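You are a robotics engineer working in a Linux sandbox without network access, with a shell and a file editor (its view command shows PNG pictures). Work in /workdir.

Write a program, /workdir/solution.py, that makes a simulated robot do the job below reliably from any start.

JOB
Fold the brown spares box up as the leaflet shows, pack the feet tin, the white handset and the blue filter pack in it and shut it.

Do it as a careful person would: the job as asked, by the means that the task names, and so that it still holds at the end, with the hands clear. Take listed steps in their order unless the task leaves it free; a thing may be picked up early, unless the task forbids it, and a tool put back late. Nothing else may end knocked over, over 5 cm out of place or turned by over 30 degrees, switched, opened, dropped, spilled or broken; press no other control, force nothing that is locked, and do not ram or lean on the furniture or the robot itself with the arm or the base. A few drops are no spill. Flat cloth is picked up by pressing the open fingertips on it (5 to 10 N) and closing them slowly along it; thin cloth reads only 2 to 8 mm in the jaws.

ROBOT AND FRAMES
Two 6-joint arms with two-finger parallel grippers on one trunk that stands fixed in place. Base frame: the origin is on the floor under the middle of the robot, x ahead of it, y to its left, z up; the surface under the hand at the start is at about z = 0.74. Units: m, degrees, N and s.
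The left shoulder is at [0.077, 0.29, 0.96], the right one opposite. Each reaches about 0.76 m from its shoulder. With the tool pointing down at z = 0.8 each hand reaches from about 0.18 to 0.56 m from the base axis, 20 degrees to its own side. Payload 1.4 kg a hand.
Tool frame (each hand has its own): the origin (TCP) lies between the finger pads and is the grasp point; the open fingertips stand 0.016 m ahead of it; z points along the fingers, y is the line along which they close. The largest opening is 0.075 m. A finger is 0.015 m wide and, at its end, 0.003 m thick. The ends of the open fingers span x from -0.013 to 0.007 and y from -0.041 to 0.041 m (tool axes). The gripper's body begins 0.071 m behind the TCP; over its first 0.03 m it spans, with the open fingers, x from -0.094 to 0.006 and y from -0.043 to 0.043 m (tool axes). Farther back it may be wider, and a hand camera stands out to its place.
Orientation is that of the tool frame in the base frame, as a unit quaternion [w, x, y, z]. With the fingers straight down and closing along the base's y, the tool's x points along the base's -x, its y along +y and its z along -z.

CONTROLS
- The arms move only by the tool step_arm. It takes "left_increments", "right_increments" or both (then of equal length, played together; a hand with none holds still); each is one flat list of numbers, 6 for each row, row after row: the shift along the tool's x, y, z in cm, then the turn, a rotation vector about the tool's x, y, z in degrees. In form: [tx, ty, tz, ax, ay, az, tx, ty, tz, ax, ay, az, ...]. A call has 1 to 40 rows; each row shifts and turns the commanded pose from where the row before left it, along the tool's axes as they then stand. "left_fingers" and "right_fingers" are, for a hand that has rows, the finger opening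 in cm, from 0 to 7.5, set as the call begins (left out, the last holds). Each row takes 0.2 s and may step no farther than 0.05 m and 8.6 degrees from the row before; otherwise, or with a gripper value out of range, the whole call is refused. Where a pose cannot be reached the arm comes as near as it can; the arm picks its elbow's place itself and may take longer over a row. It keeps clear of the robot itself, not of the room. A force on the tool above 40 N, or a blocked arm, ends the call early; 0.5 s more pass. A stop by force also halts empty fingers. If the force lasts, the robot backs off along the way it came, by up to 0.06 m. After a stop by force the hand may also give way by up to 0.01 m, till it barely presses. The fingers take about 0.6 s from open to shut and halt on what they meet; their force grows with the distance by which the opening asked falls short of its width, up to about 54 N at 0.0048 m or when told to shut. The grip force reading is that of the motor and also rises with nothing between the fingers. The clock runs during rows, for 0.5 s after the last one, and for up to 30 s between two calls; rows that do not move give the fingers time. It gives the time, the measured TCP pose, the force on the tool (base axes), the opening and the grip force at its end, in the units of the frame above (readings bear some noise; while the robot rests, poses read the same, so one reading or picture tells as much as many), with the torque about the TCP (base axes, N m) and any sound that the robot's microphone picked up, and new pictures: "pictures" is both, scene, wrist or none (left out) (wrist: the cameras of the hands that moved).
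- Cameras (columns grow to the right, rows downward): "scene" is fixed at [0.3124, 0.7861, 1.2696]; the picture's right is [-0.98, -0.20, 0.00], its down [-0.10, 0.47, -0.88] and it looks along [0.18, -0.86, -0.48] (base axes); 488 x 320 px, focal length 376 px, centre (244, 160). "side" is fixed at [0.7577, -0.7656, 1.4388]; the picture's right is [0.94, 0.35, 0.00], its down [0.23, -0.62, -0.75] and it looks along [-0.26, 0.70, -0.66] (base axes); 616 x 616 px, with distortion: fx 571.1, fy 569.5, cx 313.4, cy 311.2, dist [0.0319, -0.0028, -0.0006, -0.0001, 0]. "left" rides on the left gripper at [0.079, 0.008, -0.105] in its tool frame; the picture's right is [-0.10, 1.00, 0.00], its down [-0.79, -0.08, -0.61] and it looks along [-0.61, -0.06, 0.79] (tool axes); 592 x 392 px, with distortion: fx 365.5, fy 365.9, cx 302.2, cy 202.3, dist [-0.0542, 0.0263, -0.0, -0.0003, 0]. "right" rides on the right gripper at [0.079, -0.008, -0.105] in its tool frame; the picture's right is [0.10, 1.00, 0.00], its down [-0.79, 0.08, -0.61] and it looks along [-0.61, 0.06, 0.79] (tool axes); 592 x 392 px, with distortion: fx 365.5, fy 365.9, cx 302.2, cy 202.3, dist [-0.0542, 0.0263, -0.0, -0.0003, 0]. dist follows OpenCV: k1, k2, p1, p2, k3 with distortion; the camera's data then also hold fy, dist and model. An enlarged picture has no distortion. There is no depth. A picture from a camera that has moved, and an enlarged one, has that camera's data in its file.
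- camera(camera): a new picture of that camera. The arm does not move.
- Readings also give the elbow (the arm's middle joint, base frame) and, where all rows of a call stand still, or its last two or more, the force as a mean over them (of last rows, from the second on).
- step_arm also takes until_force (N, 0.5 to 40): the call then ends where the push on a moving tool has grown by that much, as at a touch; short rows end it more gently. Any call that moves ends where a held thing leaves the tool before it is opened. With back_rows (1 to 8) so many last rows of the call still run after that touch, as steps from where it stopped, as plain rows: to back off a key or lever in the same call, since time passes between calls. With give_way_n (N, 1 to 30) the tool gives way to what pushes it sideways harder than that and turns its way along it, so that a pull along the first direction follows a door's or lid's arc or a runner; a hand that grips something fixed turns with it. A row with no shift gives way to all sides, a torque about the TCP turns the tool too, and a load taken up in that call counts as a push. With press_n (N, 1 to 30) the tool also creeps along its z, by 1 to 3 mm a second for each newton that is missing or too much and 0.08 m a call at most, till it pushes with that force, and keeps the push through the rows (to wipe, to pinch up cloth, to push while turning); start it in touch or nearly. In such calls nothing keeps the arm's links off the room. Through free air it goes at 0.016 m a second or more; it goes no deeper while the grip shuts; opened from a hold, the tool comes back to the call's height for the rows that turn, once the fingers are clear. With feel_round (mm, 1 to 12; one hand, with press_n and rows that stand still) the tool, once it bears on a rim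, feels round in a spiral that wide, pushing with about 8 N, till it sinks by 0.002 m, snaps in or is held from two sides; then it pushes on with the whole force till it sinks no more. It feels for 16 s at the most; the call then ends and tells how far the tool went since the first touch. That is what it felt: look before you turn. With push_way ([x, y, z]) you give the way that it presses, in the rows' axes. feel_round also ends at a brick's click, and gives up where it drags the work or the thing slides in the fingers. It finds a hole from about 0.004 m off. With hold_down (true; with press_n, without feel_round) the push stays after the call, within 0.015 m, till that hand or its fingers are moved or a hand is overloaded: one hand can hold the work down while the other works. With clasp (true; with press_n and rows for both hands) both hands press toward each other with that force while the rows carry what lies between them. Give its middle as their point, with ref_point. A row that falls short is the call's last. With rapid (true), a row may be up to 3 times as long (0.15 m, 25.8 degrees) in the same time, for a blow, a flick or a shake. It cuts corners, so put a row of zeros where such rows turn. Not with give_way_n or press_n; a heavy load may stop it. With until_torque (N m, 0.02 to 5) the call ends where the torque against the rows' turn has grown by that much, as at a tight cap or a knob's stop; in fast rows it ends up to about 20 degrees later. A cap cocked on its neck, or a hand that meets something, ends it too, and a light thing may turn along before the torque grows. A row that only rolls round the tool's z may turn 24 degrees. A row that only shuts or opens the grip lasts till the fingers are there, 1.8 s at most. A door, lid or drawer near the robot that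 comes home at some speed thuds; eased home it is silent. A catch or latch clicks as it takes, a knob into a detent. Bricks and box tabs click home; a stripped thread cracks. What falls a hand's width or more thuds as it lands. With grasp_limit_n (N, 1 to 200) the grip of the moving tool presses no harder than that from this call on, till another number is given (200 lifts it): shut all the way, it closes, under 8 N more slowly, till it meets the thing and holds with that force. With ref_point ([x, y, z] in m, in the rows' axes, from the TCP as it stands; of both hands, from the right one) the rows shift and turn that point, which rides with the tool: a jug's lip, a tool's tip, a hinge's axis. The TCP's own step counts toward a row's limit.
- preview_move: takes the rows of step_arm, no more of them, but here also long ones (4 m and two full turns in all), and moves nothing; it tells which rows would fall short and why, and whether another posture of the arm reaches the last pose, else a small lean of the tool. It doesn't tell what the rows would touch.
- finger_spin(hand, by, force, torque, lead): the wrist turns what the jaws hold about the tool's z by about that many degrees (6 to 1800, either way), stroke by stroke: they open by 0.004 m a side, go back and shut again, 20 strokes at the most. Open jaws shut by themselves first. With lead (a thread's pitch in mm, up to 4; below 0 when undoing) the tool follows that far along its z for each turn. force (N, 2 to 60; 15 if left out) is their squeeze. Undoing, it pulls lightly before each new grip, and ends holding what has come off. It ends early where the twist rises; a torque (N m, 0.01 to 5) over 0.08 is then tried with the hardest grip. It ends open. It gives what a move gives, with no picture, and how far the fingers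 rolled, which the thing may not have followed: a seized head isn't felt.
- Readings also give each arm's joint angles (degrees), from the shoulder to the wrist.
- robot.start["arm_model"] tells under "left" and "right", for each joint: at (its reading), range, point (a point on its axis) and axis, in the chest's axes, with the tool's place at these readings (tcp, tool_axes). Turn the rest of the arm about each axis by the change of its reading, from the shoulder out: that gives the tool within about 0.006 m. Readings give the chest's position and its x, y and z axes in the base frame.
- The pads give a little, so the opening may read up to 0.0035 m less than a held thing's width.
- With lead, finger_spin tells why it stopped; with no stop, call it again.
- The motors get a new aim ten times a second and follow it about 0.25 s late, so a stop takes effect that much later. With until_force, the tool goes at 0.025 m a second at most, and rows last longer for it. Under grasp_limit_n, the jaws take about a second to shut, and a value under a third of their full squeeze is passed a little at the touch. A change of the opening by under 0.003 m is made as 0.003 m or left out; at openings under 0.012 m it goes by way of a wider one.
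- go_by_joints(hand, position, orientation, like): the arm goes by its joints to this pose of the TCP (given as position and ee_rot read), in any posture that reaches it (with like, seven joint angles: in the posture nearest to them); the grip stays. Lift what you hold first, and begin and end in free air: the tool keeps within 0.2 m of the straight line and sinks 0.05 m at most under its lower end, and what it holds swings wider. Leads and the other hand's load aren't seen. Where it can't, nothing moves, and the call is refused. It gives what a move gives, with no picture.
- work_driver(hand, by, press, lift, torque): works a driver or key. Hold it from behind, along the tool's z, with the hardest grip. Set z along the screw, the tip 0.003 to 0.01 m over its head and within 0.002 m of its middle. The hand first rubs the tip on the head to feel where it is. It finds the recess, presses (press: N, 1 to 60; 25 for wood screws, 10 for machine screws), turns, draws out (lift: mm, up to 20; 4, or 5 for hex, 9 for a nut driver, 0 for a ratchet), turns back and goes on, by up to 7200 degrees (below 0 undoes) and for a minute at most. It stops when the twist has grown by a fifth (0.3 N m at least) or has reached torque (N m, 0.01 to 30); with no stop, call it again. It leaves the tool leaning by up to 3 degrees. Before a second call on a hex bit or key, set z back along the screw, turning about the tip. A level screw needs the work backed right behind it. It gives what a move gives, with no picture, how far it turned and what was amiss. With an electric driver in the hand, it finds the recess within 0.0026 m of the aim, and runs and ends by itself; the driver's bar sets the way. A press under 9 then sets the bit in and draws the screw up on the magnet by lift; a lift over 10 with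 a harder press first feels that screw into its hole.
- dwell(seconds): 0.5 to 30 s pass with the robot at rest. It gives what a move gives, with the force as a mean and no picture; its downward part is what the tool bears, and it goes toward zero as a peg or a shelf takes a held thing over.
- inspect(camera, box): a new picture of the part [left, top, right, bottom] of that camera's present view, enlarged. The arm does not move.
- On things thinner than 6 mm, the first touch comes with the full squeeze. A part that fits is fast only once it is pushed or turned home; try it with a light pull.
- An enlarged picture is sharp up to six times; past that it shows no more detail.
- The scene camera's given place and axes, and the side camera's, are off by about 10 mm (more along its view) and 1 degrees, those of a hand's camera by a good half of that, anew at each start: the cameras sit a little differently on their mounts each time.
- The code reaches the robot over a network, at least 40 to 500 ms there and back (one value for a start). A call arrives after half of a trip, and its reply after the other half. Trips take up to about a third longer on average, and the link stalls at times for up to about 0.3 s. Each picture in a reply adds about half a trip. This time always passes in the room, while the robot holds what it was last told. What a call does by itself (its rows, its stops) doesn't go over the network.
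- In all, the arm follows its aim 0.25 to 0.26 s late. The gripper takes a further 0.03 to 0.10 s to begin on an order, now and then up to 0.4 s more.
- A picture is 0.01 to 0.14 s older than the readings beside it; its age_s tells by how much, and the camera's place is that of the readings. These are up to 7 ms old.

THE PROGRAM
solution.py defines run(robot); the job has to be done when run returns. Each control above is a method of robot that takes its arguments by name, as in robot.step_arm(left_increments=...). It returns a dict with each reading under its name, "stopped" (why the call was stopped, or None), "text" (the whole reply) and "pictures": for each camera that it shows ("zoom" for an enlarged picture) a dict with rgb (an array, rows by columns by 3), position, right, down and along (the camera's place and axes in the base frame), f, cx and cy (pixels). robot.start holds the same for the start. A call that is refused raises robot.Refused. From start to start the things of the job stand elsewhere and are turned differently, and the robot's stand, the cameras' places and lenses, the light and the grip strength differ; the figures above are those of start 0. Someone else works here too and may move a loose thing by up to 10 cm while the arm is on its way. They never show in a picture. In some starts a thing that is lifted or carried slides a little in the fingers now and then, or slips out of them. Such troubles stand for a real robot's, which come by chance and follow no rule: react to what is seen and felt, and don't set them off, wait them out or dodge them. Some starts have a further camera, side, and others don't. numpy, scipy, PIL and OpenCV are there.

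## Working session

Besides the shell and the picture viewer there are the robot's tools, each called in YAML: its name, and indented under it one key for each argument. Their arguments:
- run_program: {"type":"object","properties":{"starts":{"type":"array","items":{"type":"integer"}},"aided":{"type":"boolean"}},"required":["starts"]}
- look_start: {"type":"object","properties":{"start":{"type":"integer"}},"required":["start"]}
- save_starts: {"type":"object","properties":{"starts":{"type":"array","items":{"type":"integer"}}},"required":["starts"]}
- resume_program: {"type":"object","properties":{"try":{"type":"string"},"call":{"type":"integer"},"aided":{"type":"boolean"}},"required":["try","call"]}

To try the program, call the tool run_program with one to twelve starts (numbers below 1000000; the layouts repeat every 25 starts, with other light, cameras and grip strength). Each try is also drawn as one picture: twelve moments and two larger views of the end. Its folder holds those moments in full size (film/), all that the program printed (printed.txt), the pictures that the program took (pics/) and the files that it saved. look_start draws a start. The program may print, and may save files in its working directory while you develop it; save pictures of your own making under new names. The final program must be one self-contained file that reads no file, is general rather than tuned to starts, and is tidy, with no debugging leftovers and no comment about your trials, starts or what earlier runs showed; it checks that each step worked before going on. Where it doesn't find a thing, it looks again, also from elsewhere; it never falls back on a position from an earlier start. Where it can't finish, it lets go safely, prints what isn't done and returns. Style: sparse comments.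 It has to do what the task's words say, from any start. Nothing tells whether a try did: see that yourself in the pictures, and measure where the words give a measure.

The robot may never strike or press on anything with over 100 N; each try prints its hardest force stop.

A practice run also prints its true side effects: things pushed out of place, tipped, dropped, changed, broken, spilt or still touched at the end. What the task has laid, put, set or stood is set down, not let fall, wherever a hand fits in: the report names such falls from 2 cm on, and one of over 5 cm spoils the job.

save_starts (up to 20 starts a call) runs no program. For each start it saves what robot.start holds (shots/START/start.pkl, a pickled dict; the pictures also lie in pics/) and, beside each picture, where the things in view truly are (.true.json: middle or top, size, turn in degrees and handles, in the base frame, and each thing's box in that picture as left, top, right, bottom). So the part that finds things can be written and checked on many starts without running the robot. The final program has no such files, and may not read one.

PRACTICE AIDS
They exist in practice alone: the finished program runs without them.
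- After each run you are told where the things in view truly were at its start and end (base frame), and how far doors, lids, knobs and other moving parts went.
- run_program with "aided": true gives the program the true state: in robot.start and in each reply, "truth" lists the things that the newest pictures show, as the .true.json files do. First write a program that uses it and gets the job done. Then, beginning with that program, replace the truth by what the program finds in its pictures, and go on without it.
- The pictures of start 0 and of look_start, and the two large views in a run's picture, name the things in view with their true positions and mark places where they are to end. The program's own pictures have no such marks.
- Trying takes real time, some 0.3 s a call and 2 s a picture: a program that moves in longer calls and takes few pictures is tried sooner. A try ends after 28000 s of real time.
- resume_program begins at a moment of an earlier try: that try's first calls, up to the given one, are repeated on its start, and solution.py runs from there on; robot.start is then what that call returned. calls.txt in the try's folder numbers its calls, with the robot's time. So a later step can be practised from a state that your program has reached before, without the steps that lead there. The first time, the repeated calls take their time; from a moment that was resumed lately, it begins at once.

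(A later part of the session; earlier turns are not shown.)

```bash
cd /workdir && cat src/65_move.py src/75_order.py src/80_job.py src/90_run.py
```

```text
# ---------------------------------------------------------------- moving things about

SLIDING = dict(x=(-20, 25, 50, 2), heading=(-80, 0, 80, 4), lean=(0, 0, 45, 15))


class Mover(Worker):
    """Slides the box and fetches, carries and sets down the things."""

    def stroke(self, tracks, press, opening=0, pull=0.6, step=0.008):
        """Presses fingertips on something and draws it along; a track gives the poses from 0 to 1."""
        def pose(track, t, height, force=0.0, share=0.0):
            push = force * (share * unit(track(t + 0.1)[0] - track(t)[0]) - UP)
            return *raised(track(t), height), np.r_[push, 0, 0, 0]

        def go(*points, **options):
            self.arms.move({h: [pose(track, *p) for p in points] for h, track in tracks.items()}, **options)

        self.arms.travel({h: pose(track, 0, 0.09) for h, track in tracks.items()}, fingers=opening, grasp_limit_n=HARD)
        go((0, 0.012), rest=0)
        go((0, 0), (0, 0, press), step=0.004)
        go(*[(t, 0, press, pull) for t in (0.1, 0.4, 0.7, 1.0)], step=step)
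        go((1, 0), (1, 0.012), (1, 0.1))

    def track_to(self, place, c):
        """The poses of a fingertip that goes along with the box from where that lies to a place."""
        start, change = self.box.place, place - self.box.place
        change[2] = wrap(change[2], 2 * np.pi)

        def pose(t):
            heading = c.heading + t * np.degrees(change[2])
            return box_frame(*(start + change * t), self.box.mirror).at(c.x, c.y, CARD), tool_axes(heading, c.lean, heading)
        return pose

    def slide(self, place):
        """Slides the box to a place with both hands, aiming a little beyond it as the fingers slip."""
        box = self.box
        place = place + np.clip(0.5 * wrap(place - box.place, 2 * np.pi), *np.outer((-1, 1), (0.004, 0.008, 0.05)))

        def stages(c):
            track = self.track_to(place, c)
            yield {c.hand: ([raised(track(0), 0.08), raised(track(1), 0.08), track(1)], 0)}
            if c.y < HALF and max(box.angles["side", k] for k in (NEAR, FAR)) > 30:
                yield room_in_box(box.frame, track(0), 0) + 15

        plans = [self.plan(stages, hand={self.front_hand: 0}, y=(-50, -30, 10, 2), **SLIDING),
                 self.plan(stages, hand={self.back_hand: 0}, y=(180, 230, 265, 2), **SLIDING)]
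        tracks = {c.hand: self.track_to(place, c) for c in plans}
        box.place = place - 0.25 * wrap(place - box.place, 2 * np.pi)
        self.stroke(tracks, 8)

    def draw_out(self, place, pin, firmly):
        """Draws the blank out from under cloth that the other hand holds down on the table."""
        def stages(c):
            track = self.track_to(place, c)
            c.hold = pin, tool_axes(c.pin_heading, c.pin_lean, c.pin_heading), vec(0, 0, -4, 0, 0, 0)
            pulling = *track(1), np.r_[press * (unit(track(1)[0] - track(0)[0]) - UP), 0, 0, 0]
            yield {c.hand: ([raised(track(0), 0.08), raised(track(1), 0.08), pulling], 60),
                   other(c.hand): ([c.hold, raised(c.hold, 0.1)], 40 * firmly)}

        press = 21 if firmly else 9
        c = self.plan(stages, hand=dict.fromkeys(HANDS, 0), y=(-35, 60, 250, 4), **{**SLIDING, "x": (-45, 25, 50, 2)},
                      pin_heading=(-70, 0, 70, 1), pin_lean=(0, 0, 60, 10))
        track = self.track_to(place, c)
        self.rest(c.hand)
        self.hold_down(c, 40 * firmly)
        self.box.place = place - 0.5 * wrap(place - self.box.place, 2 * np.pi)
        if firmly:
            self.go(other(c.hand), self.arms.standing(other(c.hand)), fingers=0, rest=5)
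            self.arms.bear(other(c.hand), -14 * UP)
            self.stroke({c.hand: track}, press, 60, 0.9, 0.002)
        else:
            self.stroke({c.hand: track}, press, 60)

    def draw_in(self, thing, spot):
        """Hooks the fingertips over the far edge of a thing and draws it toward a spot."""
        hand, frame, shift = nearer_hand(thing.place), thing.frame(), np.r_[spot[:2] - thing.place[:2], 0]
        away = -unit(shift) @ frame.axes[:, :2]
        edge = np.min(thing.size[:2] / 2 / (1 if thing.round else np.abs(away) + 1e-6))
        start = frame.at(*(edge + 13) * away, thing.size[2] - 4)
        outward = bearing(start - arm_base(hand))

        def track(c):
            return lambda t: (start + t * shift, tool_axes(c.heading, c.lean * (1 - t * c.rise), outward))

        c = self.plan(lambda c: [{hand: ([raised(track(c)(t), z) for t in (0, 0.5, 1) for z in (0, 0.09)], 0)}],
                      heading=(outward - 112, outward, outward + 112, 6), lean=(0, 0, 64, 25), rise=(0, 0.5, 0.7, 4))
        self.rest(other(hand))
        self.stroke({hand: track(c)}, 3)
        thing.place[:2] += 0.7 * shift[:2]

    def carry(self, thing, place, into_box=False):
        """Picks a thing up and sets it down at a place."""
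        arms, width = self.arms, thing.size[1]
        around = np.concatenate([self.box.rim(), self.table.heaps]
                                + [t.outline() for t in self.things if t is not thing and t.place is not None])

        def grasp(c, at, floor=0.0):
            return thing.frame(at).pose(c.along, 0, 4 + floor + 0.5 * abs(c.tilt), c.heading, c.lean, c.tilt)

        def ends(c):
            here = thing.place * (1, 1, not thing.round) + (0, 0, c.spin)
            return grasp(c, here), grasp(c, place + (0, 0, c.turn), CARD * into_box)

        def hover(pose):
            return pose[0] + 0.02 * UP + pose[1] @ (0.022, 0, -0.08), pose[1]

        def stages(c):
            pick, put = ends(c)
            yield {c.hand: ([hover(pick), raised(pick, 0.1), pick, raised(put, 0.07), put], 75)}
            yield 1000 * cdist(finger_points(pick, 75), around).min() + 5
            yield 15 + 3 * (40 - abs(c.lean)) if c.lean * cosd(c.heading) < 0 else 50
            if into_box:
                yield 2 * room_in_box(self.box.frame, put, width + 8) + 20

        turns = (dict(spin=(-180, 0, 180, 0), turn=(-180, 0, 180, 0), along=(0, 0, 0, 0), heading={0: 0}) if thing.round
                 else dict(spin={0: 0}, turn={0: 0, 180: 0}, along=(-5, 0, 5, 3), heading={0: 0, 180: 0}))
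        c = self.plan(stages, 5, hand={nearer_hand(thing.place): 0}, lean=(-40, 0, 40, 8), tilt=(-6, 0, 6, 5), **turns)
        hand = c.hand
        self.rest(other(hand))
        planned = thing.place.copy()
        if not thing.find(self.views_from({hand: hover(ends(c)[0])}), self.table, 0.02, 0.5):
            raise Hindered(f"the {thing.name} is not under the hand")
        if np.hypot(*(thing.place - planned)[:2]) > 0.013:
            raise Hindered(f"the {thing.name} has been moved")
        thing.place[2] = planned[2] + wrap(thing.place[2] - planned[2], 180)
        pick, put = ends(c)

        load = (thing.outline() - thing.size[2] / 1000 * UP - pick[0]) @ pick[1]
        over_cloth = self.table.at(self.table.off_cloth, np.linspace(pick[0], put[0])).min() < 0.04
        height = 0.115 if over_cloth else 0.072

        def check_grip():
            if abs(arms.opening(hand) - width + 1.5) > 5:
                raise Hindered(f"the {thing.name} is not in the jaws")

        def lower(pose):
            """Tells if the thing has come all the way down."""
            check_grip()
            self.go(hand, raised(pose, 0.06), raised(pose, 0.01), step=0.012, rest=0)
            self.go(hand, pose, (*pose[:2], vec(0, 0, -2, 0, 0, 0)), step=0.004)
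            return arms.pose(hand)[0][2] < pose[0][2] + 0.012

        def take(start, end):
            self.go(hand, raised(start, 0.025), raised(start, height), step=0.015)
            check_grip()
            arms.travel({hand: raised(end, height)}, load, preview=True)

        self.go(hand, raised(pick, 0.035), step=0.02, rest=0)
        self.go(hand, pick, step=0.008)
        self.go(hand, pick, fingers=0, grasp_limit_n=thing.grip, rest=5)
        check_grip()
        try:
            take(pick, put)
        except Hindered:
            put = pick
        if not lower(put) and put is not pick:
            take(put, pick)
            put = pick
            lower(put)
        if put is not pick:
            thing.place = place.copy()
        arms.bear(hand, NO_PUSH, fingers=width + 10, rest=3)
        self.go(hand, raised(put, 0.03), raised(put, 0.1), step=0.012, rest=0)


# ---------------------------------------------------------------- keeping the work in order

class Arranger(Folder):
    """Keeps the box where both hands reach it, with nothing in their way, and repeats steps."""

    def attempt(self, what, step, *values):
        try:
            step(*values)
        except Hindered as why:
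            print(f"{what}: {why}")
        self.clear()

    def loose_things(self):
        return [thing for thing in self.things if thing.place is not None and not (thing.packed or self.holds(thing))]

    def holds(self, thing):
        return self.box.angles["front"] > 80 and np.abs(self.box.frame.local(thing.outline())[:, :2]).max() < HALF + 2

    def needed(self, places, creases):
        """For each place of the box, the points that it and the fingers at these creases take up."""
        shape = Shape(self.box.angles)
        local = shape.rim()[0]
        if creases:
            points, outward, _ = shape.rim(carried_by(creases))
            local = np.r_[local, (points + 25 * outward)[points[:, 2] < 30]]
        x, y = local[::4, :2].T / 1000 * [[self.box.mirror], [1]]
        cos, sin = np.cos(places[:, 2:]), np.sin(places[:, 2:])
        return places[:, None, :2] + np.stack([x * sin + y * cos, y * sin - x * cos], -1)

    def drawbacks(self, places, creases, spare=0.0):
        """How badly each place of the box suits the work at these creases; without any, the packing."""
        box, table = self.box, self.table
        x, y, askew = places[:, 0], box.mirror * places[:, 1], wrap(np.degrees(places[:, 2]) + 90 * box.mirror)
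        points = self.needed(places, creases)
        cost = ((x - 0.4) / 0.025) ** 2 + ((y - (0.1 if creases else 0.07)) / 0.03) ** 2 + (askew / 3.5) ** 2
        shortfalls = [table.edge + 0.075 - x, 0.004 - table.at(table.off_cloth, points).min(1)]
        if creases and creases[0] in (("side", NEAR), ("wing", NEAR)) and box.angles[creases[0]] < 50:
            brink = self.crease_frame(creases[0]).at((WALL if "side" in creases[0] else WING) * cosd(box.angles[creases[0]]),
                                                     0 if "side" in creases[0] else 226)
            u, v, _ = box.frame.local(brink) / 1000
            inside = x + box.mirror * u * np.sin(places[:, 2]) + v * np.cos(places[:, 2]) - table.edge
            shortfalls += [max(0.38, table.edge + 0.096) - x, np.minimum(inside + 0.014, 0.026 - inside)]
        cost += ((np.maximum(np.array(shortfalls) + spare, 0) / 0.003) ** 2).sum(0)
        for thing in self.loose_things():
            cost += 3 * (table.at(table.off(thing.outline()), points).min(1) < 0.008 + spare)
        return cost

    def free_blank(self):
        """Draws the blank clear of any cloth in short strokes, watching that none comes along."""
        box, table, caught = self.box, self.table, False
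        for tries in range(8):
            shape = Shape(box.angles)
            off_blank = table.off(*[box.frame.world(shape.rim([name])[0]) for name in PANELS])
            near, lying_on = (table.points[table.cloth & (off_blank < gap)] for gap in (0.012, 0.004))
            if len(near) < 5:
                return
            places = box.place + np.mgrid[-0.05:0.051:0.01, -0.03:0.031:0.01, -0.1:0.11:0.05].reshape(3, -1).T
            start, best = box.place, places[np.argmin(self.drawbacks(places, (), 0.03))]
            beside = table.points[(table.off_cloth < -0.007) & (off_blank > (0.024 if caught else 0.016))]
            if len(lying_on) < 5 or not len(beside):
                self.attempt("sliding the box", self.slide, best)
            elif tries < 6:
                pin = beside[np.argmin((cdist(beside, lying_on) ** 2).mean(1))] + 0.004 * UP
                self.attempt("drawing the box out", self.draw_out, best, pin, caught)
            else:
                raise Failed("the box is caught in cloth")
            table.update(self.look() + self.views_of(nearer_hand(near.mean(0)), near.mean(0), 0.35), off_blank < 0.03)
            caught = caught or tries > 0 or np.hypot(*(box.place - start)[:2]) < 0.45 * np.hypot(*(best - start)[:2])

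    def settle(self, creases=()):
        """Slides the box to a better place if need be, and takes the things out of its way."""
        box, table = self.box, self.table
        places = np.mgrid[0.33:0.47:0.004, 0.02:0.22:0.008, -96:-83:2].reshape(3, -1).T
        places *= (1, box.mirror, np.radians(box.mirror))
        for _ in range(10):
            best = places[np.argmin(self.drawbacks(places, creases, 0.003))]
            way = np.array([(*box.place[:2], wrap(box.place[2], 2 * np.pi)), best])
            staying = np.subtract(*self.drawbacks(way, creases)) < 4
            way = way[[0, 0]] if staying else way
            taken = [*self.needed(np.linspace(*way, 12), ()), self.needed(way, creases)[1]]
            off_way = table.off(*taken)
            in_way = [thing for thing in self.loose_things() if table.at(off_way, thing.outline()).min() < 0.005]
            if in_way:
                thing = in_way[0]
                self.locate(thing)
                if table.at(off_way, thing.outline()).min() < 0.005:
                    self.attempt("making room", self.park, thing, taken + [self.needed(way, ["front", "back"])[1]])
                    self.look()
            elif staying:
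                return
            else:
                self.attempt("sliding the box", self.slide, best)
                table.update(self.look(), off_way < 0.02)

    def room_round(self, thing, places, taken):
        """How far a thing would lie from everything else at each of these places."""
        table = self.table
        others = [t.outline() for t in self.things if t is not thing and t.place is not None]
        room = np.minimum.reduce([table.inland, table.off_cloth, table.off(*taken, *others)])
        return np.array([table.at(room, thing.outline(place)).min() for place in places])

    def places_near(self, thing, turns):
        """Places round a thing, those first that are near it and within easy reach."""
        moves = np.mgrid[-0.3:0.2:0.012, -0.24:0.25:0.012].reshape(2, -1).T
        reach = np.linalg.norm(thing.place[:2] + moves - arm_base(nearer_hand(thing.place))[:2], axis=1)
        order = np.argsort(np.linalg.norm(moves, axis=1) + 4 * np.maximum(np.abs(reach - 0.36) - 0.11, 0))
        return np.array([(*(thing.place[:2] + move), turn) for move in moves[order] for turn in turns])

    def fetch(self, thing, place, into_box=False):
        """Carries a thing to a place; if it lies too far off to be picked up, draws it nearer."""
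        try:
            self.carry(thing, place, into_box)
        except Cramped:
            places, rim = self.places_near(thing, thing.place[2:]), [self.box.rim()]
            now = self.room_round(thing, [thing.place], rim)[0]
            for t in (1.0, 0.8, 0.6, 0.4, 0.2):
                room = self.room_round(thing, thing.place + t * (places - thing.place), rim)
                places = places[room > min(now - 0.004 + 0.03 * t, 0.02 * t)]
            if not len(places) or self.holds(thing):
                raise
            self.draw_in(thing, places[0])

    def park(self, thing, taken):
        places = self.places_near(thing, (thing.place[2], 0))
        places = places[self.room_round(thing, places, taken) > 0.02]
        if not len(places):
            raise Hindered(f"there is no free place for the {thing.name}")
        self.fetch(thing, places[0])

    def repeat(self, what, step, done, creases, tries=4, will_do=None, hoped=None):
        """Does a step and looks, until it is done."""
        for self.retries in range(tries):
            if done():
                return
            self.settle(creases)
            self.attempt(what, step)
            self.look(creases, hoped)
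        if not (will_do or done)():
            raise Failed(what)


# ---------------------------------------------------------------- the job

class Job(Arranger):
    def fold_sides(self):
        angles = self.box.angles
        for k in (FAR, NEAR):
            side = "side", k
            self.repeat("raising a side", lambda: self.pinch(side, WALL, (-40, 0, 40, 3), 135),
                        lambda: angles[side] > 50, [side], 12)
        for k in (FAR, NEAR):
            side = "side", k
            self.repeat("setting a side upright", lambda: self.push_side(k, 20 - 2.5 * self.retries),
                        lambda: angles[side] > 82, carried_by([side]), 3, lambda: angles[side] > 72)

    def fold_ear(self, k, end):
        angles, ear = self.box.angles, ("ear", k, end)
        least, top = (87, 182) if end == BACK else (82, 172)
        self.repeat("turning an ear in", lambda: self.sweep_ear(k, end, top + 7 * (self.retries + (k == FAR))),
                    lambda: angles[ear] > least, [("side", k), ear], 4, lambda: angles[ear] > least - 8, (80, 90))

    def fold_ears(self):
        for end in (BACK, FRONT):
            for k in (NEAR, FAR):
                self.fold_ear(k, end)

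    def fold_front(self):
        angles, wall = self.box.angles, ["front", "ridge", "inner"]

        def turned():
            return sum(angles[name] for name in wall)

        self.repeat("lifting the inner wall's edge",
                    lambda: self.pinch("inner", INNER + RIDGE / 2, (-13, -12, -11, 3), 75, (14, 15, 16, 1), 20, [90]),
                    lambda: turned() > 23 - self.retries, ["inner"], 10)
        for k in (NEAR, FAR):
            self.repeat("setting a side upright", lambda: self.push_side(k),
                        lambda: angles["side", k] > 84, [("side", k)], 1, lambda: True)
        self.repeat("creasing the front wall's top", self.crease_ridge, lambda: turned() > 70, wall[:2], hoped=(22, 46))
        self.repeat("locking the front wall", self.roll_front, lambda: angles["front"] > 68 and "click" in self.arms.heard,
                    wall, 5, lambda: angles["front"] > 78, (90, 90, 90))
        angles.update(dict.fromkeys(wall + [(name, k, *end) for k in (NEAR, FAR) for name, *end in (["side"], ["ear", FRONT])], 89.5))
        self.attempt("spreading the sides", self.spread_sides)
        self.look()

    def crease_lid(self):
        angles = self.box.angles
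        for k in (FAR, NEAR):
            wing = "wing", k
            self.repeat("folding a wing of the lid", lambda: self.pinch(wing, WING, (200, 226, 252, 3), 170),
                        lambda: angles[wing] > 84, [wing], 12, lambda: angles[wing] > 76)
        self.repeat("folding the lid's flap", lambda: self.pinch("flap", FLAP, (-20, 0, 20, 3), 95, inside=30),
                    lambda: angles["flap"] > 26, ["flap"], 10, lambda: angles["flap"] > 18)

    def square_back_ears(self):
        """Nudges the back ears in if they have come to stand in the back wall's way."""
        ears = [("ear", k, BACK) for k in (NEAR, FAR)]
        self.look(ears)
        for ear in ears:
            for top in (104, 110 if self.tin.packed else 182):
                if self.box.angles[ear] < 85:
                    self.attempt("turning an ear in", self.sweep_ear, ear[1], BACK, top)
                    self.look(ears)

    def pack(self, thing):
        for tries in range(10):
            self.locate(thing)
            frame = self.box.frame
            slot = np.r_[frame.at(*thing.slot[:2])[:2], bearing(frame.axes[:, 0]) + thing.slot[2]]
            astray = cdist(thing.outline(), thing.outline(slot)).min(1).max()
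            thing.packed = self.holds(thing) and astray < 0.011 + 0.003 * tries
            if thing.packed:
                return
            self.attempt(f"packing the {thing.name}", self.fetch, thing, slot, True)
            self.look()
        raise Failed(f"packing the {thing.name}")

    def pack_all(self):
        self.square_back_ears()
        for thing in self.things:
            self.settle()
            self.pack(thing)

    def close(self):
        angles, lid = self.box.angles, ["back", "lid", "flap"]

        def raise_back_wall():
            self.square_back_ears()
            self.raise_lid()

        self.repeat("raising the back wall", raise_back_wall, lambda: angles["back"] > 15, lid, hoped=(25, 0, 52))
        self.repeat("shutting the lid", self.shut_lid, lambda: angles["back"] + angles["lid"] > 174, lid, hoped=(89, 91, 88))


def run(robot):
    job = Job(robot)
    steps = {"finding the box": job.survey, "freeing it": job.free_blank, "folding the sides up": job.fold_sides,
             "turning the ears in": job.fold_ears, "locking the front wall": job.fold_front,
             "folding the lid's wings and flap": job.crease_lid, "packing": job.pack_all, "shutting the lid": job.close}
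    try:
        for name in list(steps):
            steps[name]()
            del steps[name]
    except (Failed, Hindered, robot.Refused) as why:
        job.clear()
        print(f"Gave up: {why}. Not done: {', '.join(steps)}.")
        return
    print("The box is folded, packed and shut.")
```

```bash
cd /workdir && cat src/20_motion.py src/30_plan.py; cat exp/dev.py exp/b1.py
```

```text
# ---------------------------------------------------------------- motion

STIFFNESS = vec(75, 75, 75, 20, 11, 11)
DROOP = np.radians([0, 0.12, 0.25, 0, 0, 0])
NO_PUSH = np.zeros(6)


def joint_load(hand, q, push):
    """The joint torques that give a force and a torque at the fingertips."""
    points, axes, p, _ = chain(hand, q)
    return np.cross(axes, p - points) @ push[:3] + axes @ push[3:]


class Arms:
    """Moves both tools along true paths, leading each joint by its friction."""

    def __init__(self, robot):
        self.robot = robot
        self.reading = robot.start
        self.cal = {h: np.zeros(len(ARM_SIGMA)) for h in HANDS}
        self.command = {h: self.read_pose(h) for h in HANDS}
        self.way = {h: np.zeros(6) for h in HANDS}
        self.goal = {h: None for h in HANDS}
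        self.aimed = {h: self.joints(h) for h in HANDS}
        self.leading = {h: np.zeros(6) for h in HANDS}
        self.adrift = set(HANDS)
        self.heard = ""

    def read_pose(self, hand):
        return chain(hand, self.joints(hand))[2:]

    def joints(self, hand):
        """The joint readings, refined by the finer position reading."""
        a = self.reading[hand + "_joint angles"]
        side = HANDS[hand]
        q = np.radians([-side * a[0], a[1], a[3], a[4], side * (a[5] - 90), -side * a[6]])
        points, axes, p, R = chain(hand, q)
        J = np.cross(axes, p - points)
        return q + J @ np.linalg.solve(J.T @ J, self.reading[hand + "_position"] + R @ TIP - p)

    def pose(self, hand):
        q = self.joints(hand)
        if self.goal[hand]:
            q = q - SAG * joint_load(hand, q, self.goal[hand][2])
        return true_pose(hand, q, self.cal[hand], self.way[hand])

    def standing(self, hand):
        return self.goal[hand] or (*self.pose(hand), NO_PUSH)

    def opening(self, hand):
        return 1000 * self.reading[hand + "_gripper_width"]

    def grip(self, hand):
        return self.reading[hand + "_finger_force"]

    def send(self, commands, holding=False, preview=False, **options):
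        """Plays equally long lists of commanded poses, split to fit the limits of a row.

        Unless the jaws are meant to be holding something, it goes on when a panel leaves them.
        """
        rows = {h: [] for h in commands}
        ends = []
        last = {h: self.command[h] for h in commands}
        for i in range(len(next(iter(commands.values())))):
            parts = int(max(max(np.linalg.norm(c[i][0] - last[h][0]) / 0.045,
                                np.linalg.norm(log_rot(last[h][1].T @ c[i][1])) / 0.145)
                            for h, c in commands.items())) + 1
            first = dict(last)
            for k in range(1, parts + 1):
                for h, c in commands.items():
                    (p0, R0), (p, R) = last[h], between(first[h], c[i], k / parts)
                    shift = R0.T @ (p - R @ TIP - p0 + R0 @ TIP)
                    rows[h].append(np.r_[100 * shift, np.degrees(log_rot(R0.T @ R))])
                    last[h] = (p, R)
                ends.append(dict(last))
        for i in range(0, len(ends), 40):
            before = {h: self.joints(h) for h in HANDS}
            call = {h + "_increments": np.ravel(r[i:i + 40]).tolist() for h, r in rows.items()}
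            if preview and "fall short" in self.robot.preview_move(**call)["text"]:
                self.goal.update(dict.fromkeys(commands))
                raise Hindered("the way is out of reach")
            self.reading = self.robot.step_arm(**call, **options)
            self.heard += self.reading.get("heard") or ""
            self.command.update(ends[min(i + 40, len(ends)) - 1])
            for h in HANDS:
                self.way[h] = np.clip(self.way[h] + (self.joints(h) - before[h]) / PLAY, -1, 1)
                trail = solve_joints(h, *self.command[h]) - self.joints(h)
                sliding = np.abs(trail) > 0.6 * friction_band(h, self.joints(h))
                moved = np.abs(self.joints(h) - before[h]) > 0.003
                self.way[h] = np.where(sliding & moved, np.sign(trail), self.way[h])
            stop = self.reading["stopped"]
            why = stop or "".join(f"{key}: {text}" for key, text in self.reading.items() if "out of reach" in key)
            if why:
                halted, aims = list(HANDS if stop else commands), dict(self.command)
                self.command.update({h: self.read_pose(h) for h in halted})
                self.adrift.update(halted)
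                if holding or "left the tool" not in why:
                    self.goal.update(dict.fromkeys(halted))
                    raise Hindered(why)
                row = re.search(r"row (\d+)", why)
                remaining = ends[i + (int(row[1]) if row else 40):] + 2 * ends[-1:]
                self.send({h: [end.get(h, aims[h]) for end in remaining] for h in HANDS}, True, **options)
                return

    def lead(self, hand, pose, push):
        """The command that makes the soft joints reach a pose and push with a force."""
        q = motor_joints(hand, pose, self.cal[hand])
        nearest = true_pose(hand, np.clip(q, JOINT_LOW, JOINT_HIGH), self.cal[hand])
        if np.linalg.norm(nearest[0] - pose[0]) > 0.022:
            raise Hindered(f"a pose is out of the {hand} hand's reach")
        moving = np.abs(q - self.aimed[hand]) > 0.001
        self.leading[hand] = np.where(moving, np.sign(q - self.aimed[hand]), self.leading[hand])
        self.aimed[hand] = np.where(moving, q, self.aimed[hand])
        aim = (q + self.leading[hand] * (0.85 * friction_band(hand, q) + PLAY) - DROOP
               + joint_load(hand, q, push) * (1 / STIFFNESS + SAG))
        return chain(hand, np.clip(aim, JOINT_LOW + 0.03, JOINT_HIGH - 0.03))[2:]

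    def anchor(self, hand):
        """At the start and after a stop the command is only roughly known; this sets it afresh."""
        p, R = self.command[hand]
        try:
            self.reading = self.robot.go_by_joints(
                hand=hand, position=(p - R @ TIP).tolist(),
                orientation=np.roll(Rotation.from_matrix(R).as_quat(), 1).tolist(),
                like=list(self.reading[hand + "_joint angles"]))
        except self.robot.Refused:
            return
        self.adrift.discard(hand)

    def travel(self, goals, load=((0, 0, 0),), **options):
        """Goes through free air by the joints, keeping the load's points (in the tool's axes) from dipping."""
        def lowest(pose):
            return pose[0][2] + (load @ pose[1][2]).min()

        paths = {}
        for h, goal in goals.items():
            if h in self.adrift:
                self.anchor(h)
            ends = self.standing(h), goal
            q0, q1 = (motor_joints(h, pose[:2], self.cal[h]) for pose in ends)
            floor = min(*map(lowest, ends), TABLE + 0.1)
            poses = [true_pose(h, q0 + t * (q1 - q0), self.cal[h]) for t in (0.2, 0.4, 0.6, 0.8)]
            paths[h] = [raised(pose, max(floor - lowest(pose), 0)) for pose in poses] + [goal]
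        self.move(paths, step=0.04, turn=8, **options)

    def bear(self, hand, push, pose=None, **options):
        """Pushes from where the hand stands, or from a pose close by."""
        pose = (pose or self.pose(hand))[:2]
        self.goal[hand] = (*pose, self.standing(hand)[2])
        self.aimed[hand] = motor_joints(hand, pose, self.cal[hand])
        self.leading[hand] = np.zeros(6)
        self.move({hand: [(*pose, np.r_[push, 0, 0, 0][:6])]}, **options)

    def move(self, paths, step=0.03, turn=6.0, rest=1, fingers=None, **options):
        """Moves each hand through its waypoints (point, axes[, push]); the hands share the legs."""
        commands = {h: [] for h in paths}
        last = {h: self.standing(h) for h in paths}
        for i in range(max(len(w) for w in paths.values())):
            to = {h: (*w[min(i, len(w) - 1)], NO_PUSH)[:3] for h, w in paths.items()}
            n = int(max(max(np.linalg.norm(to[h][0] - last[h][0]) / step,
                            np.degrees(np.linalg.norm(log_rot(last[h][1].T @ to[h][1]))) / turn,
                            (np.linalg.norm(to[h][2][:3]) - np.linalg.norm(last[h][2][:3])) / 2.5)
                        for h in paths)) + 1
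            for h in paths:
                for t in np.arange(1, n + 1) / n:
                    push = last[h][2] + t * (to[h][2] - last[h][2])
                    commands[h].append(self.lead(h, between(last[h], to[h], t), push))
            last = to
        self.goal.update(last)
        options.update({h + "_fingers": float(np.clip(fingers, 0, 75)) / 10
                        for h in paths if fingers is not None})
        self.send({h: c + c[-1:] * rest for h, c in commands.items()}, **options)


# ---------------------------------------------------------------- choosing postures

HAND_BALLS = np.array([[-10, 35, -12, 6], [-10, -35, -12, 6], [40, 38, -76, 6], [40, -38, -76, 6],
                       [-92, 20, -77, 12], [-92, -20, -77, 12], [-48, 0, -135, 36],
                       [87, 0, -135, 18], [-45, 0, -182, 36]]) / 1000
BALL_RADII = np.r_[HAND_BALLS[:, 3], 0.035, 0.052, 0.04]


def arm_room(hand, poses, opening, cal):
    """For many poses at once: the joints' margin in degrees, and balls that cover the arm."""
    p, R = np.array([w[0] for w in poses]) - cal[6:9], np.array([w[1] for w in poses])
    wrist = p - R @ (TIP + (0.044, 0, 0.1663))
    reach = wrist - arm_base(hand)
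    span = np.hypot(reach[:, 0], reach[:, 1])
    out = reach * (1, 1, 0) / span[:, None]
    side = np.cross(UP, out)
    swing = np.arcsin(np.clip((R[:, :, 2] * side).sum(1), -1, 1))
    pitch = np.arctan2(-R[:, 2, 2], (R[:, :, 2] * out).sum(1))
    along = np.cos(pitch)[:, None] * out - np.sin(pitch)[:, None] * UP
    back = np.cross(along, side)
    roll = np.arctan2((R[:, :, 1] * back).sum(1), -(R[:, :, 0] * back).sum(1))
    r = span - LINKS[0, 0] - LINKS[3, 0] * np.cos(pitch)
    z = reach[:, 2] + LINKS[3, 0] * np.sin(pitch)
    upper, fore = LINKS[1, 2], np.linalg.norm(LINKS[2])
    c = (r * r + z * z - upper ** 2 - fore ** 2) / (2 * upper * fore)
    bend = np.arccos(np.clip(c, -1, 1)) - 3 * np.maximum(c - 1, 0)
    shoulder = np.arctan2(r, z) - np.arctan2(fore * np.sin(bend), upper + fore * np.cos(bend))
    elbow = bend + np.arctan2(LINKS[2, 2], LINKS[2, 0])
    q = np.c_[0 * r, shoulder, elbow, pitch - shoulder - elbow + np.pi / 2, swing, roll] - cal[:6]
    room = np.minimum(q - JOINT_LOW, JOINT_HIGH - q)
    room[:, 2] = (room[:, 2] - 0.1) / 2
    local = HAND_BALLS[:, :3] + np.sign(HAND_BALLS[:, 1:2]) * vec(0, opening / 2000, 0)
    knuckle = wrist - 0.068 * along
    forearm = np.sin(shoulder + bend)[:, None] * out + np.cos(shoulder + bend)[:, None] * UP
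    balls = np.concatenate([p[:, None] + local @ R.transpose(0, 2, 1),
                            np.stack([wrist + 0.068 * back, knuckle, knuckle - 0.12 * forearm], 1)], 1)
    return np.degrees(room.min(1)), balls


def finger_points(pose, opening):
    """Points along the fingers' outer edges."""
    up = np.arange(0.0, 71.0, 5.0)
    thickness, flare = np.interp(up, (0, 27, 66), (2, 6.5, 23)), np.interp(up, (0, 50, 70), (6, 56, 95))
    lines = [np.c_[x, side * (y + opening / 2), -up] for side in (1, -1)
             for x, y in ((6 + 0 * up, thickness), (-flare, np.minimum(thickness, 5)))]
    return pose[0] + np.concatenate(lines) @ pose[1].T / 1000


def room_in_box(frame, pose, opening):
    """How far the fingers stay from the walls, in mm."""
    points = frame.local(finger_points(pose, opening))
    return np.min((81, 77) - np.abs(points[points[:, 2] < WALL + 7, :2]), initial=50)


def room_from(points, pose):
    """How far the hand's body and camera stay from the points, in mm."""
    balls = pose[0] + HAND_BALLS[2:, :3] @ pose[1].T
    return 1000 * (cdist(points, balls) - HAND_BALLS[2:, 3]).min()


def led_poses(hand, poses):
    """The commands lie beyond the poses that push hard, and need room as well."""
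    led = []
    for p, R, *push in poses:
        if push and np.abs(push[0]).max() > 8:
            q = solve_joints(hand, p, R)
            led.append(chain(hand, q + joint_load(hand, q, push[0]) / STIFFNESS)[2:])
    return led


def tightness(arms, obstacles, stage):
    """The least room, in mm, that the hands' (poses, opening) leave; a degree counts as 2.5 mm."""
    if not isinstance(stage, dict):
        return stage
    room, covers = [], []
    for hand, (poses, opening) in stage.items():
        margin, balls = arm_room(hand, poses + led_poses(hand, poses), opening, arms.cal[hand])
        slack = 8 * (np.arange(len(margin)) >= len(poses))
        plinth = np.maximum(np.maximum(balls - (0.162, 0.47, 0.88), (-1, -0.47, 0.76) - balls), 0)
        plinth = 1000 * (np.linalg.norm(plinth, axis=2) - BALL_RADII).min(1) - 8
        shoulder = 1000 * (np.linalg.norm((balls - arm_base(hand))[:, :-2, :2], axis=2) - BALL_RADII[:-2]).min(1) - 55
        room += [(np.minimum.reduce([2.5 * margin, plinth, shoulder]) + slack).min(),
                 1000 * (balls[:len(poses), 2:, 2] - BALL_RADII[2:] - TABLE).min()]
        covers.append(balls.reshape(-1, 3))
        if len(obstacles):
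            body = balls[:len(poses), 2:].reshape(-1, 3) + arms.cal[hand][6:9]
            room.append(1000 * (cdist(body, obstacles).min(1) - np.resize(BALL_RADII[2:], len(body))).min())
    if len(covers) == 2:
        a, b = [np.resize(BALL_RADII, len(c)) for c in covers]
        room.append(1000 * (cdist(*covers) - a[:, None] - b).min() - 10)
    return min(room)


def choose(arms, obstacles, stages, ranges, rng, enough=25.0):
    """Picks the values that leave the arms most room in all the stages that they give.

    A range is (low, liked, high, cost of straying) or a dict of options and their costs.
    """
    bounds = [(0, 0, len(r) - 1e-6, 0) if isinstance(r, dict) else r for r in ranges.values()]
    low, liked, high, weight = np.array(bounds, float).T

    def judged(x):
        cost = weight @ ((x - liked) / np.maximum(high - liked, liked - low).clip(1e-6)) ** 2
        choice = SimpleNamespace(**dict(zip(ranges, x)))
        for (name, options), value in zip(ranges.items(), x):
            if isinstance(options, dict):
                option = list(options)[int(value)]
                setattr(choice, name, option)
                cost += options[option]
        choice.room = min(tightness(arms, obstacles, stage) for stage in stages(choice))
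        return cost - min(choice.room, enough), x, choice

    tried = [judged(liked)]
    if tried[0][2].room >= enough:
        return tried[0][2]
    tried += [judged(x) for x in rng.uniform(low, high, (25 * len(low), len(low)))]
    for spread, kept in ((0.25, 12), (0.2, 8), (0.15, 4), (0.1, 2), (0.06, 1), (0.03, 1)):
        tried = sorted(tried, key=lambda t: t[0])[:kept]
        for i in np.arange(12 * len(low)) % kept:
            change = spread * (high - low) * rng.normal(size=len(low)) * (rng.random(len(low)) < 0.5)
            tried[i] = min(tried[i], judged(np.clip(tried[i][1] + change, low, high)), key=lambda t: t[0])
    return tried[0][2]


import zlib, pickle, traceback, builtins, time
_out=open('out.txt','w');T0=time.time()
def print(*a):
    if 'stopped in row' not in str(a[0]): builtins.print(*a,file=_out,flush=True)
np.set_printoptions(precision=1, suppress=True, linewidth=200)
def short(n): return n if isinstance(n,str) else n[0][0]+'NF'[n[1]<0]+('' if len(n)<3 else 'bf'[n[2]<0])
def true_name(n,m):
    if isinstance(n,str): return {'front':'front wall','ridge':'wall top','inner':'inner wall','back':'back wall','lid':'lid','flap':'lid flap'}.get(n)
    w='right' if n[1]*m>0 else 'left'
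    return {'side':w+' side','wing':w+' lid wing','ear':w+(' back ear' if n[-1]>0 else ' front ear')}.get(n[0])
class Log:
    def __init__(s,robot):
        s._r=robot; s.start=robot.start; s.Refused=robot.Refused; s.T={}; s.fresh=set(); s.log=[('start',{},s.strip(robot.start))]; s.old={}; s.npic=0
    def strip(s,r):
        s.T.update({t['name']:t for t in r.get('truth',[])})
        if 'truth' in r: s.fresh={t['name'] for t in r['truth']}
        return {k:v for k,v in r.items() if k!='pictures'}
    def __getattr__(s,n):
        def f(**k):
            if time.time()-T0>60*opt('LIMIT',70): raise Failed('REAL TIME LIMIT')
            r=getattr(s._r,n)(**k); s.log.append((n,k,s.strip(r)))
            if r.get('heard'): print('   heard',r['heard'])
            if r.get('stopped'): print('   STOP',[(x.name,x.lineno) for x in traceback.extract_stack() if x.name in {**vars(Folder),**vars(Mover)} or x.name in('withdraw','clear','views_from')][:1],'+%d'%(len(s.log)-1),r['stopped'].split(':',1)[-1][:52])
            return r
        return f
    def angles(s,m): return {n:s.T[k]['now'] for n in PANELS if (k:='brown spares box '+str(true_name(n,m))) in s.T}
    def place(s):
        T=s.T;b=T['brown spares box'];y=np.radians(b['yaw']);R2=rot(2,y)[:2,:2];M=[[1,0,0],[0,1,0],[0,0,.057]];r=[0,0,0]
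        for n,p in (('right side',(.0865,0)),('left side',(-.0865,0)),('back wall',(0,.0865)),('front wall',(0,-.0865))):
            if 'brown spares box '+n in s.fresh:
                d=R2@p;M+=[[1,0,-d[1]],[0,1,d[0]]];r+=list(vec(*T['brown spares box '+n]['pivot'][:2])-b['centre'][:2]-d)
        return np.r_[b['centre'][:2],y+np.pi/2]+np.linalg.lstsq(M,r,rcond=None)[0]
def pl(p): return '%.0f,%.0f,%.1f'%(p[0]*1000,p[1]*1000,wrap(np.degrees(p[2])))
def opt(k,d=None): return globals().get(k,d)
def tp(p): return '-' if p is None else '%.0f,%.0f,%.0f'%(p[0]*1000,p[1]*1000,wrap(p[2]))
class Dev(Job):
    def __init__(s,robot):
        s.R=Log(robot);super().__init__(s.R);s.marks={};s.n0=0;s.old={};s.looks=[];s.shots=[];s.tf=(vec(0,0,0),vec(0,0,0));s.busy=''
        if opt('SIM'):
            s.arms.cal={h:np.r_[np.zeros(17),-1,-1] for h in HANDS};SAG[:]=0;PLAY[:]=1e-5;DROOP[:]=0
            def find(t,*a): t.place=s.true_thing(t);return True
            Thing.find=find;Box.agreement=lambda *a:1;Table.update=lambda *a:0
        if opt('STATE'):
            m=pickle.loads(zlib.decompress(STATE));s.n0=m['call'];s.arms.__dict__.update(m['arms']);s.R.T=m['T'];s.box.__dict__.update(m['box']);s.__dict__.update(m['job'])
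            for t,p in zip(s.things,m['things']): t.place=p
            s.make_table(*m['table'])
    def make_table(s,edge,top,cloth):
        t=s.table=Table.__new__(Table);t.points=level_grid(t.LOW,t.HIGH,t.CELL,TABLE);t.edge=edge
        if top is None: top=t.points[...,0]>edge;cloth=top&False;t.off_cloth=1+0.*top;t.heaps=np.zeros((0,3))
        t.inland=t.CELL*signed_distance(~top);t.cloth=cloth;t.update([],False)
    def n(s): return s.n0+len(s.R.log)-1
    def mark(s,name,say=True):
        s.marks[name]=zlib.compress(pickle.dumps(dict(call=s.n(),T=s.R.T,arms={k:v for k,v in s.arms.__dict__.items() if k not in('robot','reading')},box=s.box.__dict__,
            things=[t.place for t in s.things],table=(s.table.edge,s.table.inland>0,s.table.cloth),
            job={k:v for k,v in s.__dict__.items() if k not in('R','arms','box','marks','n0','old','looks','shots','things','tin','table')})))
        if say: pickle.dump(s.marks,open('marks.pkl','wb'));print('==',name,s.n(),'%.0fmin'%((time.time()-T0)/60))
    def mine(s,p):
        a,b=s.tf;return np.r_[b[:2]+rot(2,b[2]-a[2])[:2,:2]@(p[:2]-a[:2]),p[2]+b[2]-a[2]]
    def true_place(s): return s.mine(s.R.place())
    def true_thing(s,t):
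        if t.name in s.R.T: d=s.R.T[t.name];p=s.mine(vec(*d['centre'][:2],np.radians(d['yaw']+90*(not t.round))));return p*(1,1,180/np.pi)
    def changes(s,place,angles,key):
        d={'at':pl(place),**{short(n):str(round(a)) for n,a in angles.items()}};o=s.old.get(key,{});s.old[key]=d
        return ' '.join(f'{k}={v}' for k,v in d.items() if o.get(k,'0')!=v)
    def true(s,key='t'): return s.changes(s.true_place(),s.R.angles(s.box.mirror),key) if s.R.T else ''
    def adopt(s): s.box.place=s.true_place();s.box.angles.update(s.R.angles(s.box.mirror))
    def views_from(s,poses):
        if opt('SIM'): s.arms.travel(poses,fingers=75,rest=2);return []
        V=super().views_from(poses)
        for v in V: v.n=s.n();s.shots.append(dict(n=s.n(),hand=v.hand,way=v.way,i=len(s.R.log)-1))
        return V
    def say_things(s):
        o=[]
        for t in s.things:
            T=s.true_thing(t);last=s.old.get(t.name)
            if t.place is not None and (last is None or np.hypot(*(t.place-last)[:2])>.008):
                s.old[t.name]=t.place.copy();o.append(t.name.split()[-1][:4]+'='+tp(t.place)+('' if T is None or np.hypot(*(T-t.place)[:2])<.005 else '!'+tp(T)))
        for n in ('orange t-shirt','folded orange t-shirt'):
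            if n in s.R.T:
                c=1000*vec(*s.R.T[n]['centre'][:2]);d=c-s.old.setdefault(n,c)
                if np.hypot(*d-s.old.get(n+'d',0))>4: s.old[n+'d']=d;o.append('%s%+.0f%+.0f'%(n[:4].upper(),*d))
        return ' '.join(o)
    def survey(s):
        if opt('SIM'):
            s.box.mirror=1 if np.sin(s.R.place()[2])<0 else -1;s.adopt();s.make_table(opt('EDGE',.2),None,None);[t.find() for t in s.things];return
        V=super().survey()
        if s.R.T: s.tf=(s.R.place(),s.box.place.copy())
        print('found',pl(s.box.place),'agree %.2f'%s.box.agreement(V),pl(s.tf[0]),'edge %.3f'%s.table.edge,s.say_things())
        return V
    def locate(s,t):
        super().locate(t);x=s.say_things()
        if x: print(s.n(),x)
    def attempt(s,what,step,*v):
        s.mark(s.n(),False);s.busy=str(s.n())+' '+(step.__name__ if step.__name__[0]!='<' else what.split()[0])
        if step==s.slide: s.busy+=' '+pl(v[0])
        if step==s.draw_out: s.busy+=' '+pl(v[0])+' PIN '+tp(v[1])+' FIRM'*int(v[2])
        super().attempt(what,step,*v)
    def look(s,creases=(),hoped=None):
        before=(s.box.place.copy(),dict(s.box.angles));k=len(s.shots)
        if opt('SIM') or opt('TRUTH'): s.box.follow=lambda *a:s.adopt()
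        try: V=super().look(creases,hoped)
        finally:
            s.box.__dict__.pop('follow',0)
            s.looks.append(dict(n=s.n(),shots=s.shots[k:],creases=creases,hoped=hoped,before=before,after=(s.box.place.copy(),dict(s.box.angles)),true=(s.true_place(),s.R.angles(s.box.mirror)) if s.R.T else None,fresh=s.R.fresh,cal=dict(s.arms.cal),mirror=s.box.mirror))
        off=''
        if s.R.T:
            d=s.box.place-s.true_place();d[2]=np.radians(wrap(np.degrees(d[2])));A=s.R.angles(s.box.mirror);o=s.old.get('off',{})
            bad={n:a for n,a in A.items() if abs(a-s.box.angles[n])>4};s.old['off']=bad
            off=' '.join([f'!at{pl(d)}']*bool(np.hypot(*d[:2])>.003 or abs(d[2])>.02)+[f'!{short(n)}={a:.0f}' for n,a in bad.items() if abs(a-o.get(n,999))>3 or n in creases])
        g=s.box.agreement(V)
        print(s.busy,'>',s.changes(s.box.place,s.box.angles,'v'),off,s.say_things(),'' if g>.85 and len(V)<5 else 'agree %.2f/%d'%(g,len(V)));s.true()
        if opt('SIM') and opt('SNAP'): SIM.snap(at=(0,.05,.03),fl=560,size=(330,250))
        return V
    def plan(s,stages,least=-10,**r):
        c=choose(s.arms,s.table.heaps,stages,r,s.rng);f=[x.name for x in traceback.extract_stack() if not x.name.startswith(('plan','<'))][-1]
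        if opt('VERBOSE') or c.room<8: print('  plan',f,*[f'{k}={v:.2g}' if isinstance(v,float) and abs(v)<1 else f'{k}={v:.0f}' if isinstance(v,float) else v for k,v in vars(c).items() if isinstance(v,(float,str,int)) and (opt('VERBOSE') or not k.startswith('hold'))])
        if c.room<least: raise Cramped('no room')
        return c
    def go(s,hand,*poses,**k):
        super().go(hand,*poses,**k);f=[x for x in traceback.extract_stack() if x.name in opt('TRACE',())]
        if f: B=s.box.frame;print(' ',s.n(),f[0].name[:5],hand[0],B.local(s.arms.pose(hand)[0]).round(),'w%.0f'%s.arms.opening(hand),np.round(s.arms.reading[hand+'_force']@B.axes),s.true())
def run(robot):
    J=Dev(robot);t=time.process_time();t0=time.strftime('%H:%M')
    try: body(J)
    except Failed as e: print('FAILED',e)
    except Exception: print(''.join(l+'\n' for l in traceback.format_exc().splitlines() if l.startswith('  File') or not l.startswith(' '))[-400:])
    finally:
        pickle.dump(J.marks,open('marks.pkl','wb'));pickle.dump(J.R.log,open('log.pkl','wb'));pickle.dump(dict(shots=J.shots,looks=J.looks,balances=J.balances,cal=J.arms.cal,tf=J.tf),open('looks.pkl','wb'));print('end',t0,time.strftime('%H:%M'),J.n(),'cpu %.0f'%(time.process_time()-t),J.true('e'))
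def body(J):
    steps=dict(survey=J.survey,free=J.free_blank,sides=J.fold_sides,ears=J.fold_ears,front=J.fold_front,creased=J.crease_lid,packed=J.pack_all,shut=J.close)
    names=list(steps);a,_,b=opt('STEPS','-').partition('-')
    for n in names[names.index(a or 'survey'):names.index(b or ('shut' if _ else a))+1]: steps[n]();J.mark(n)
```

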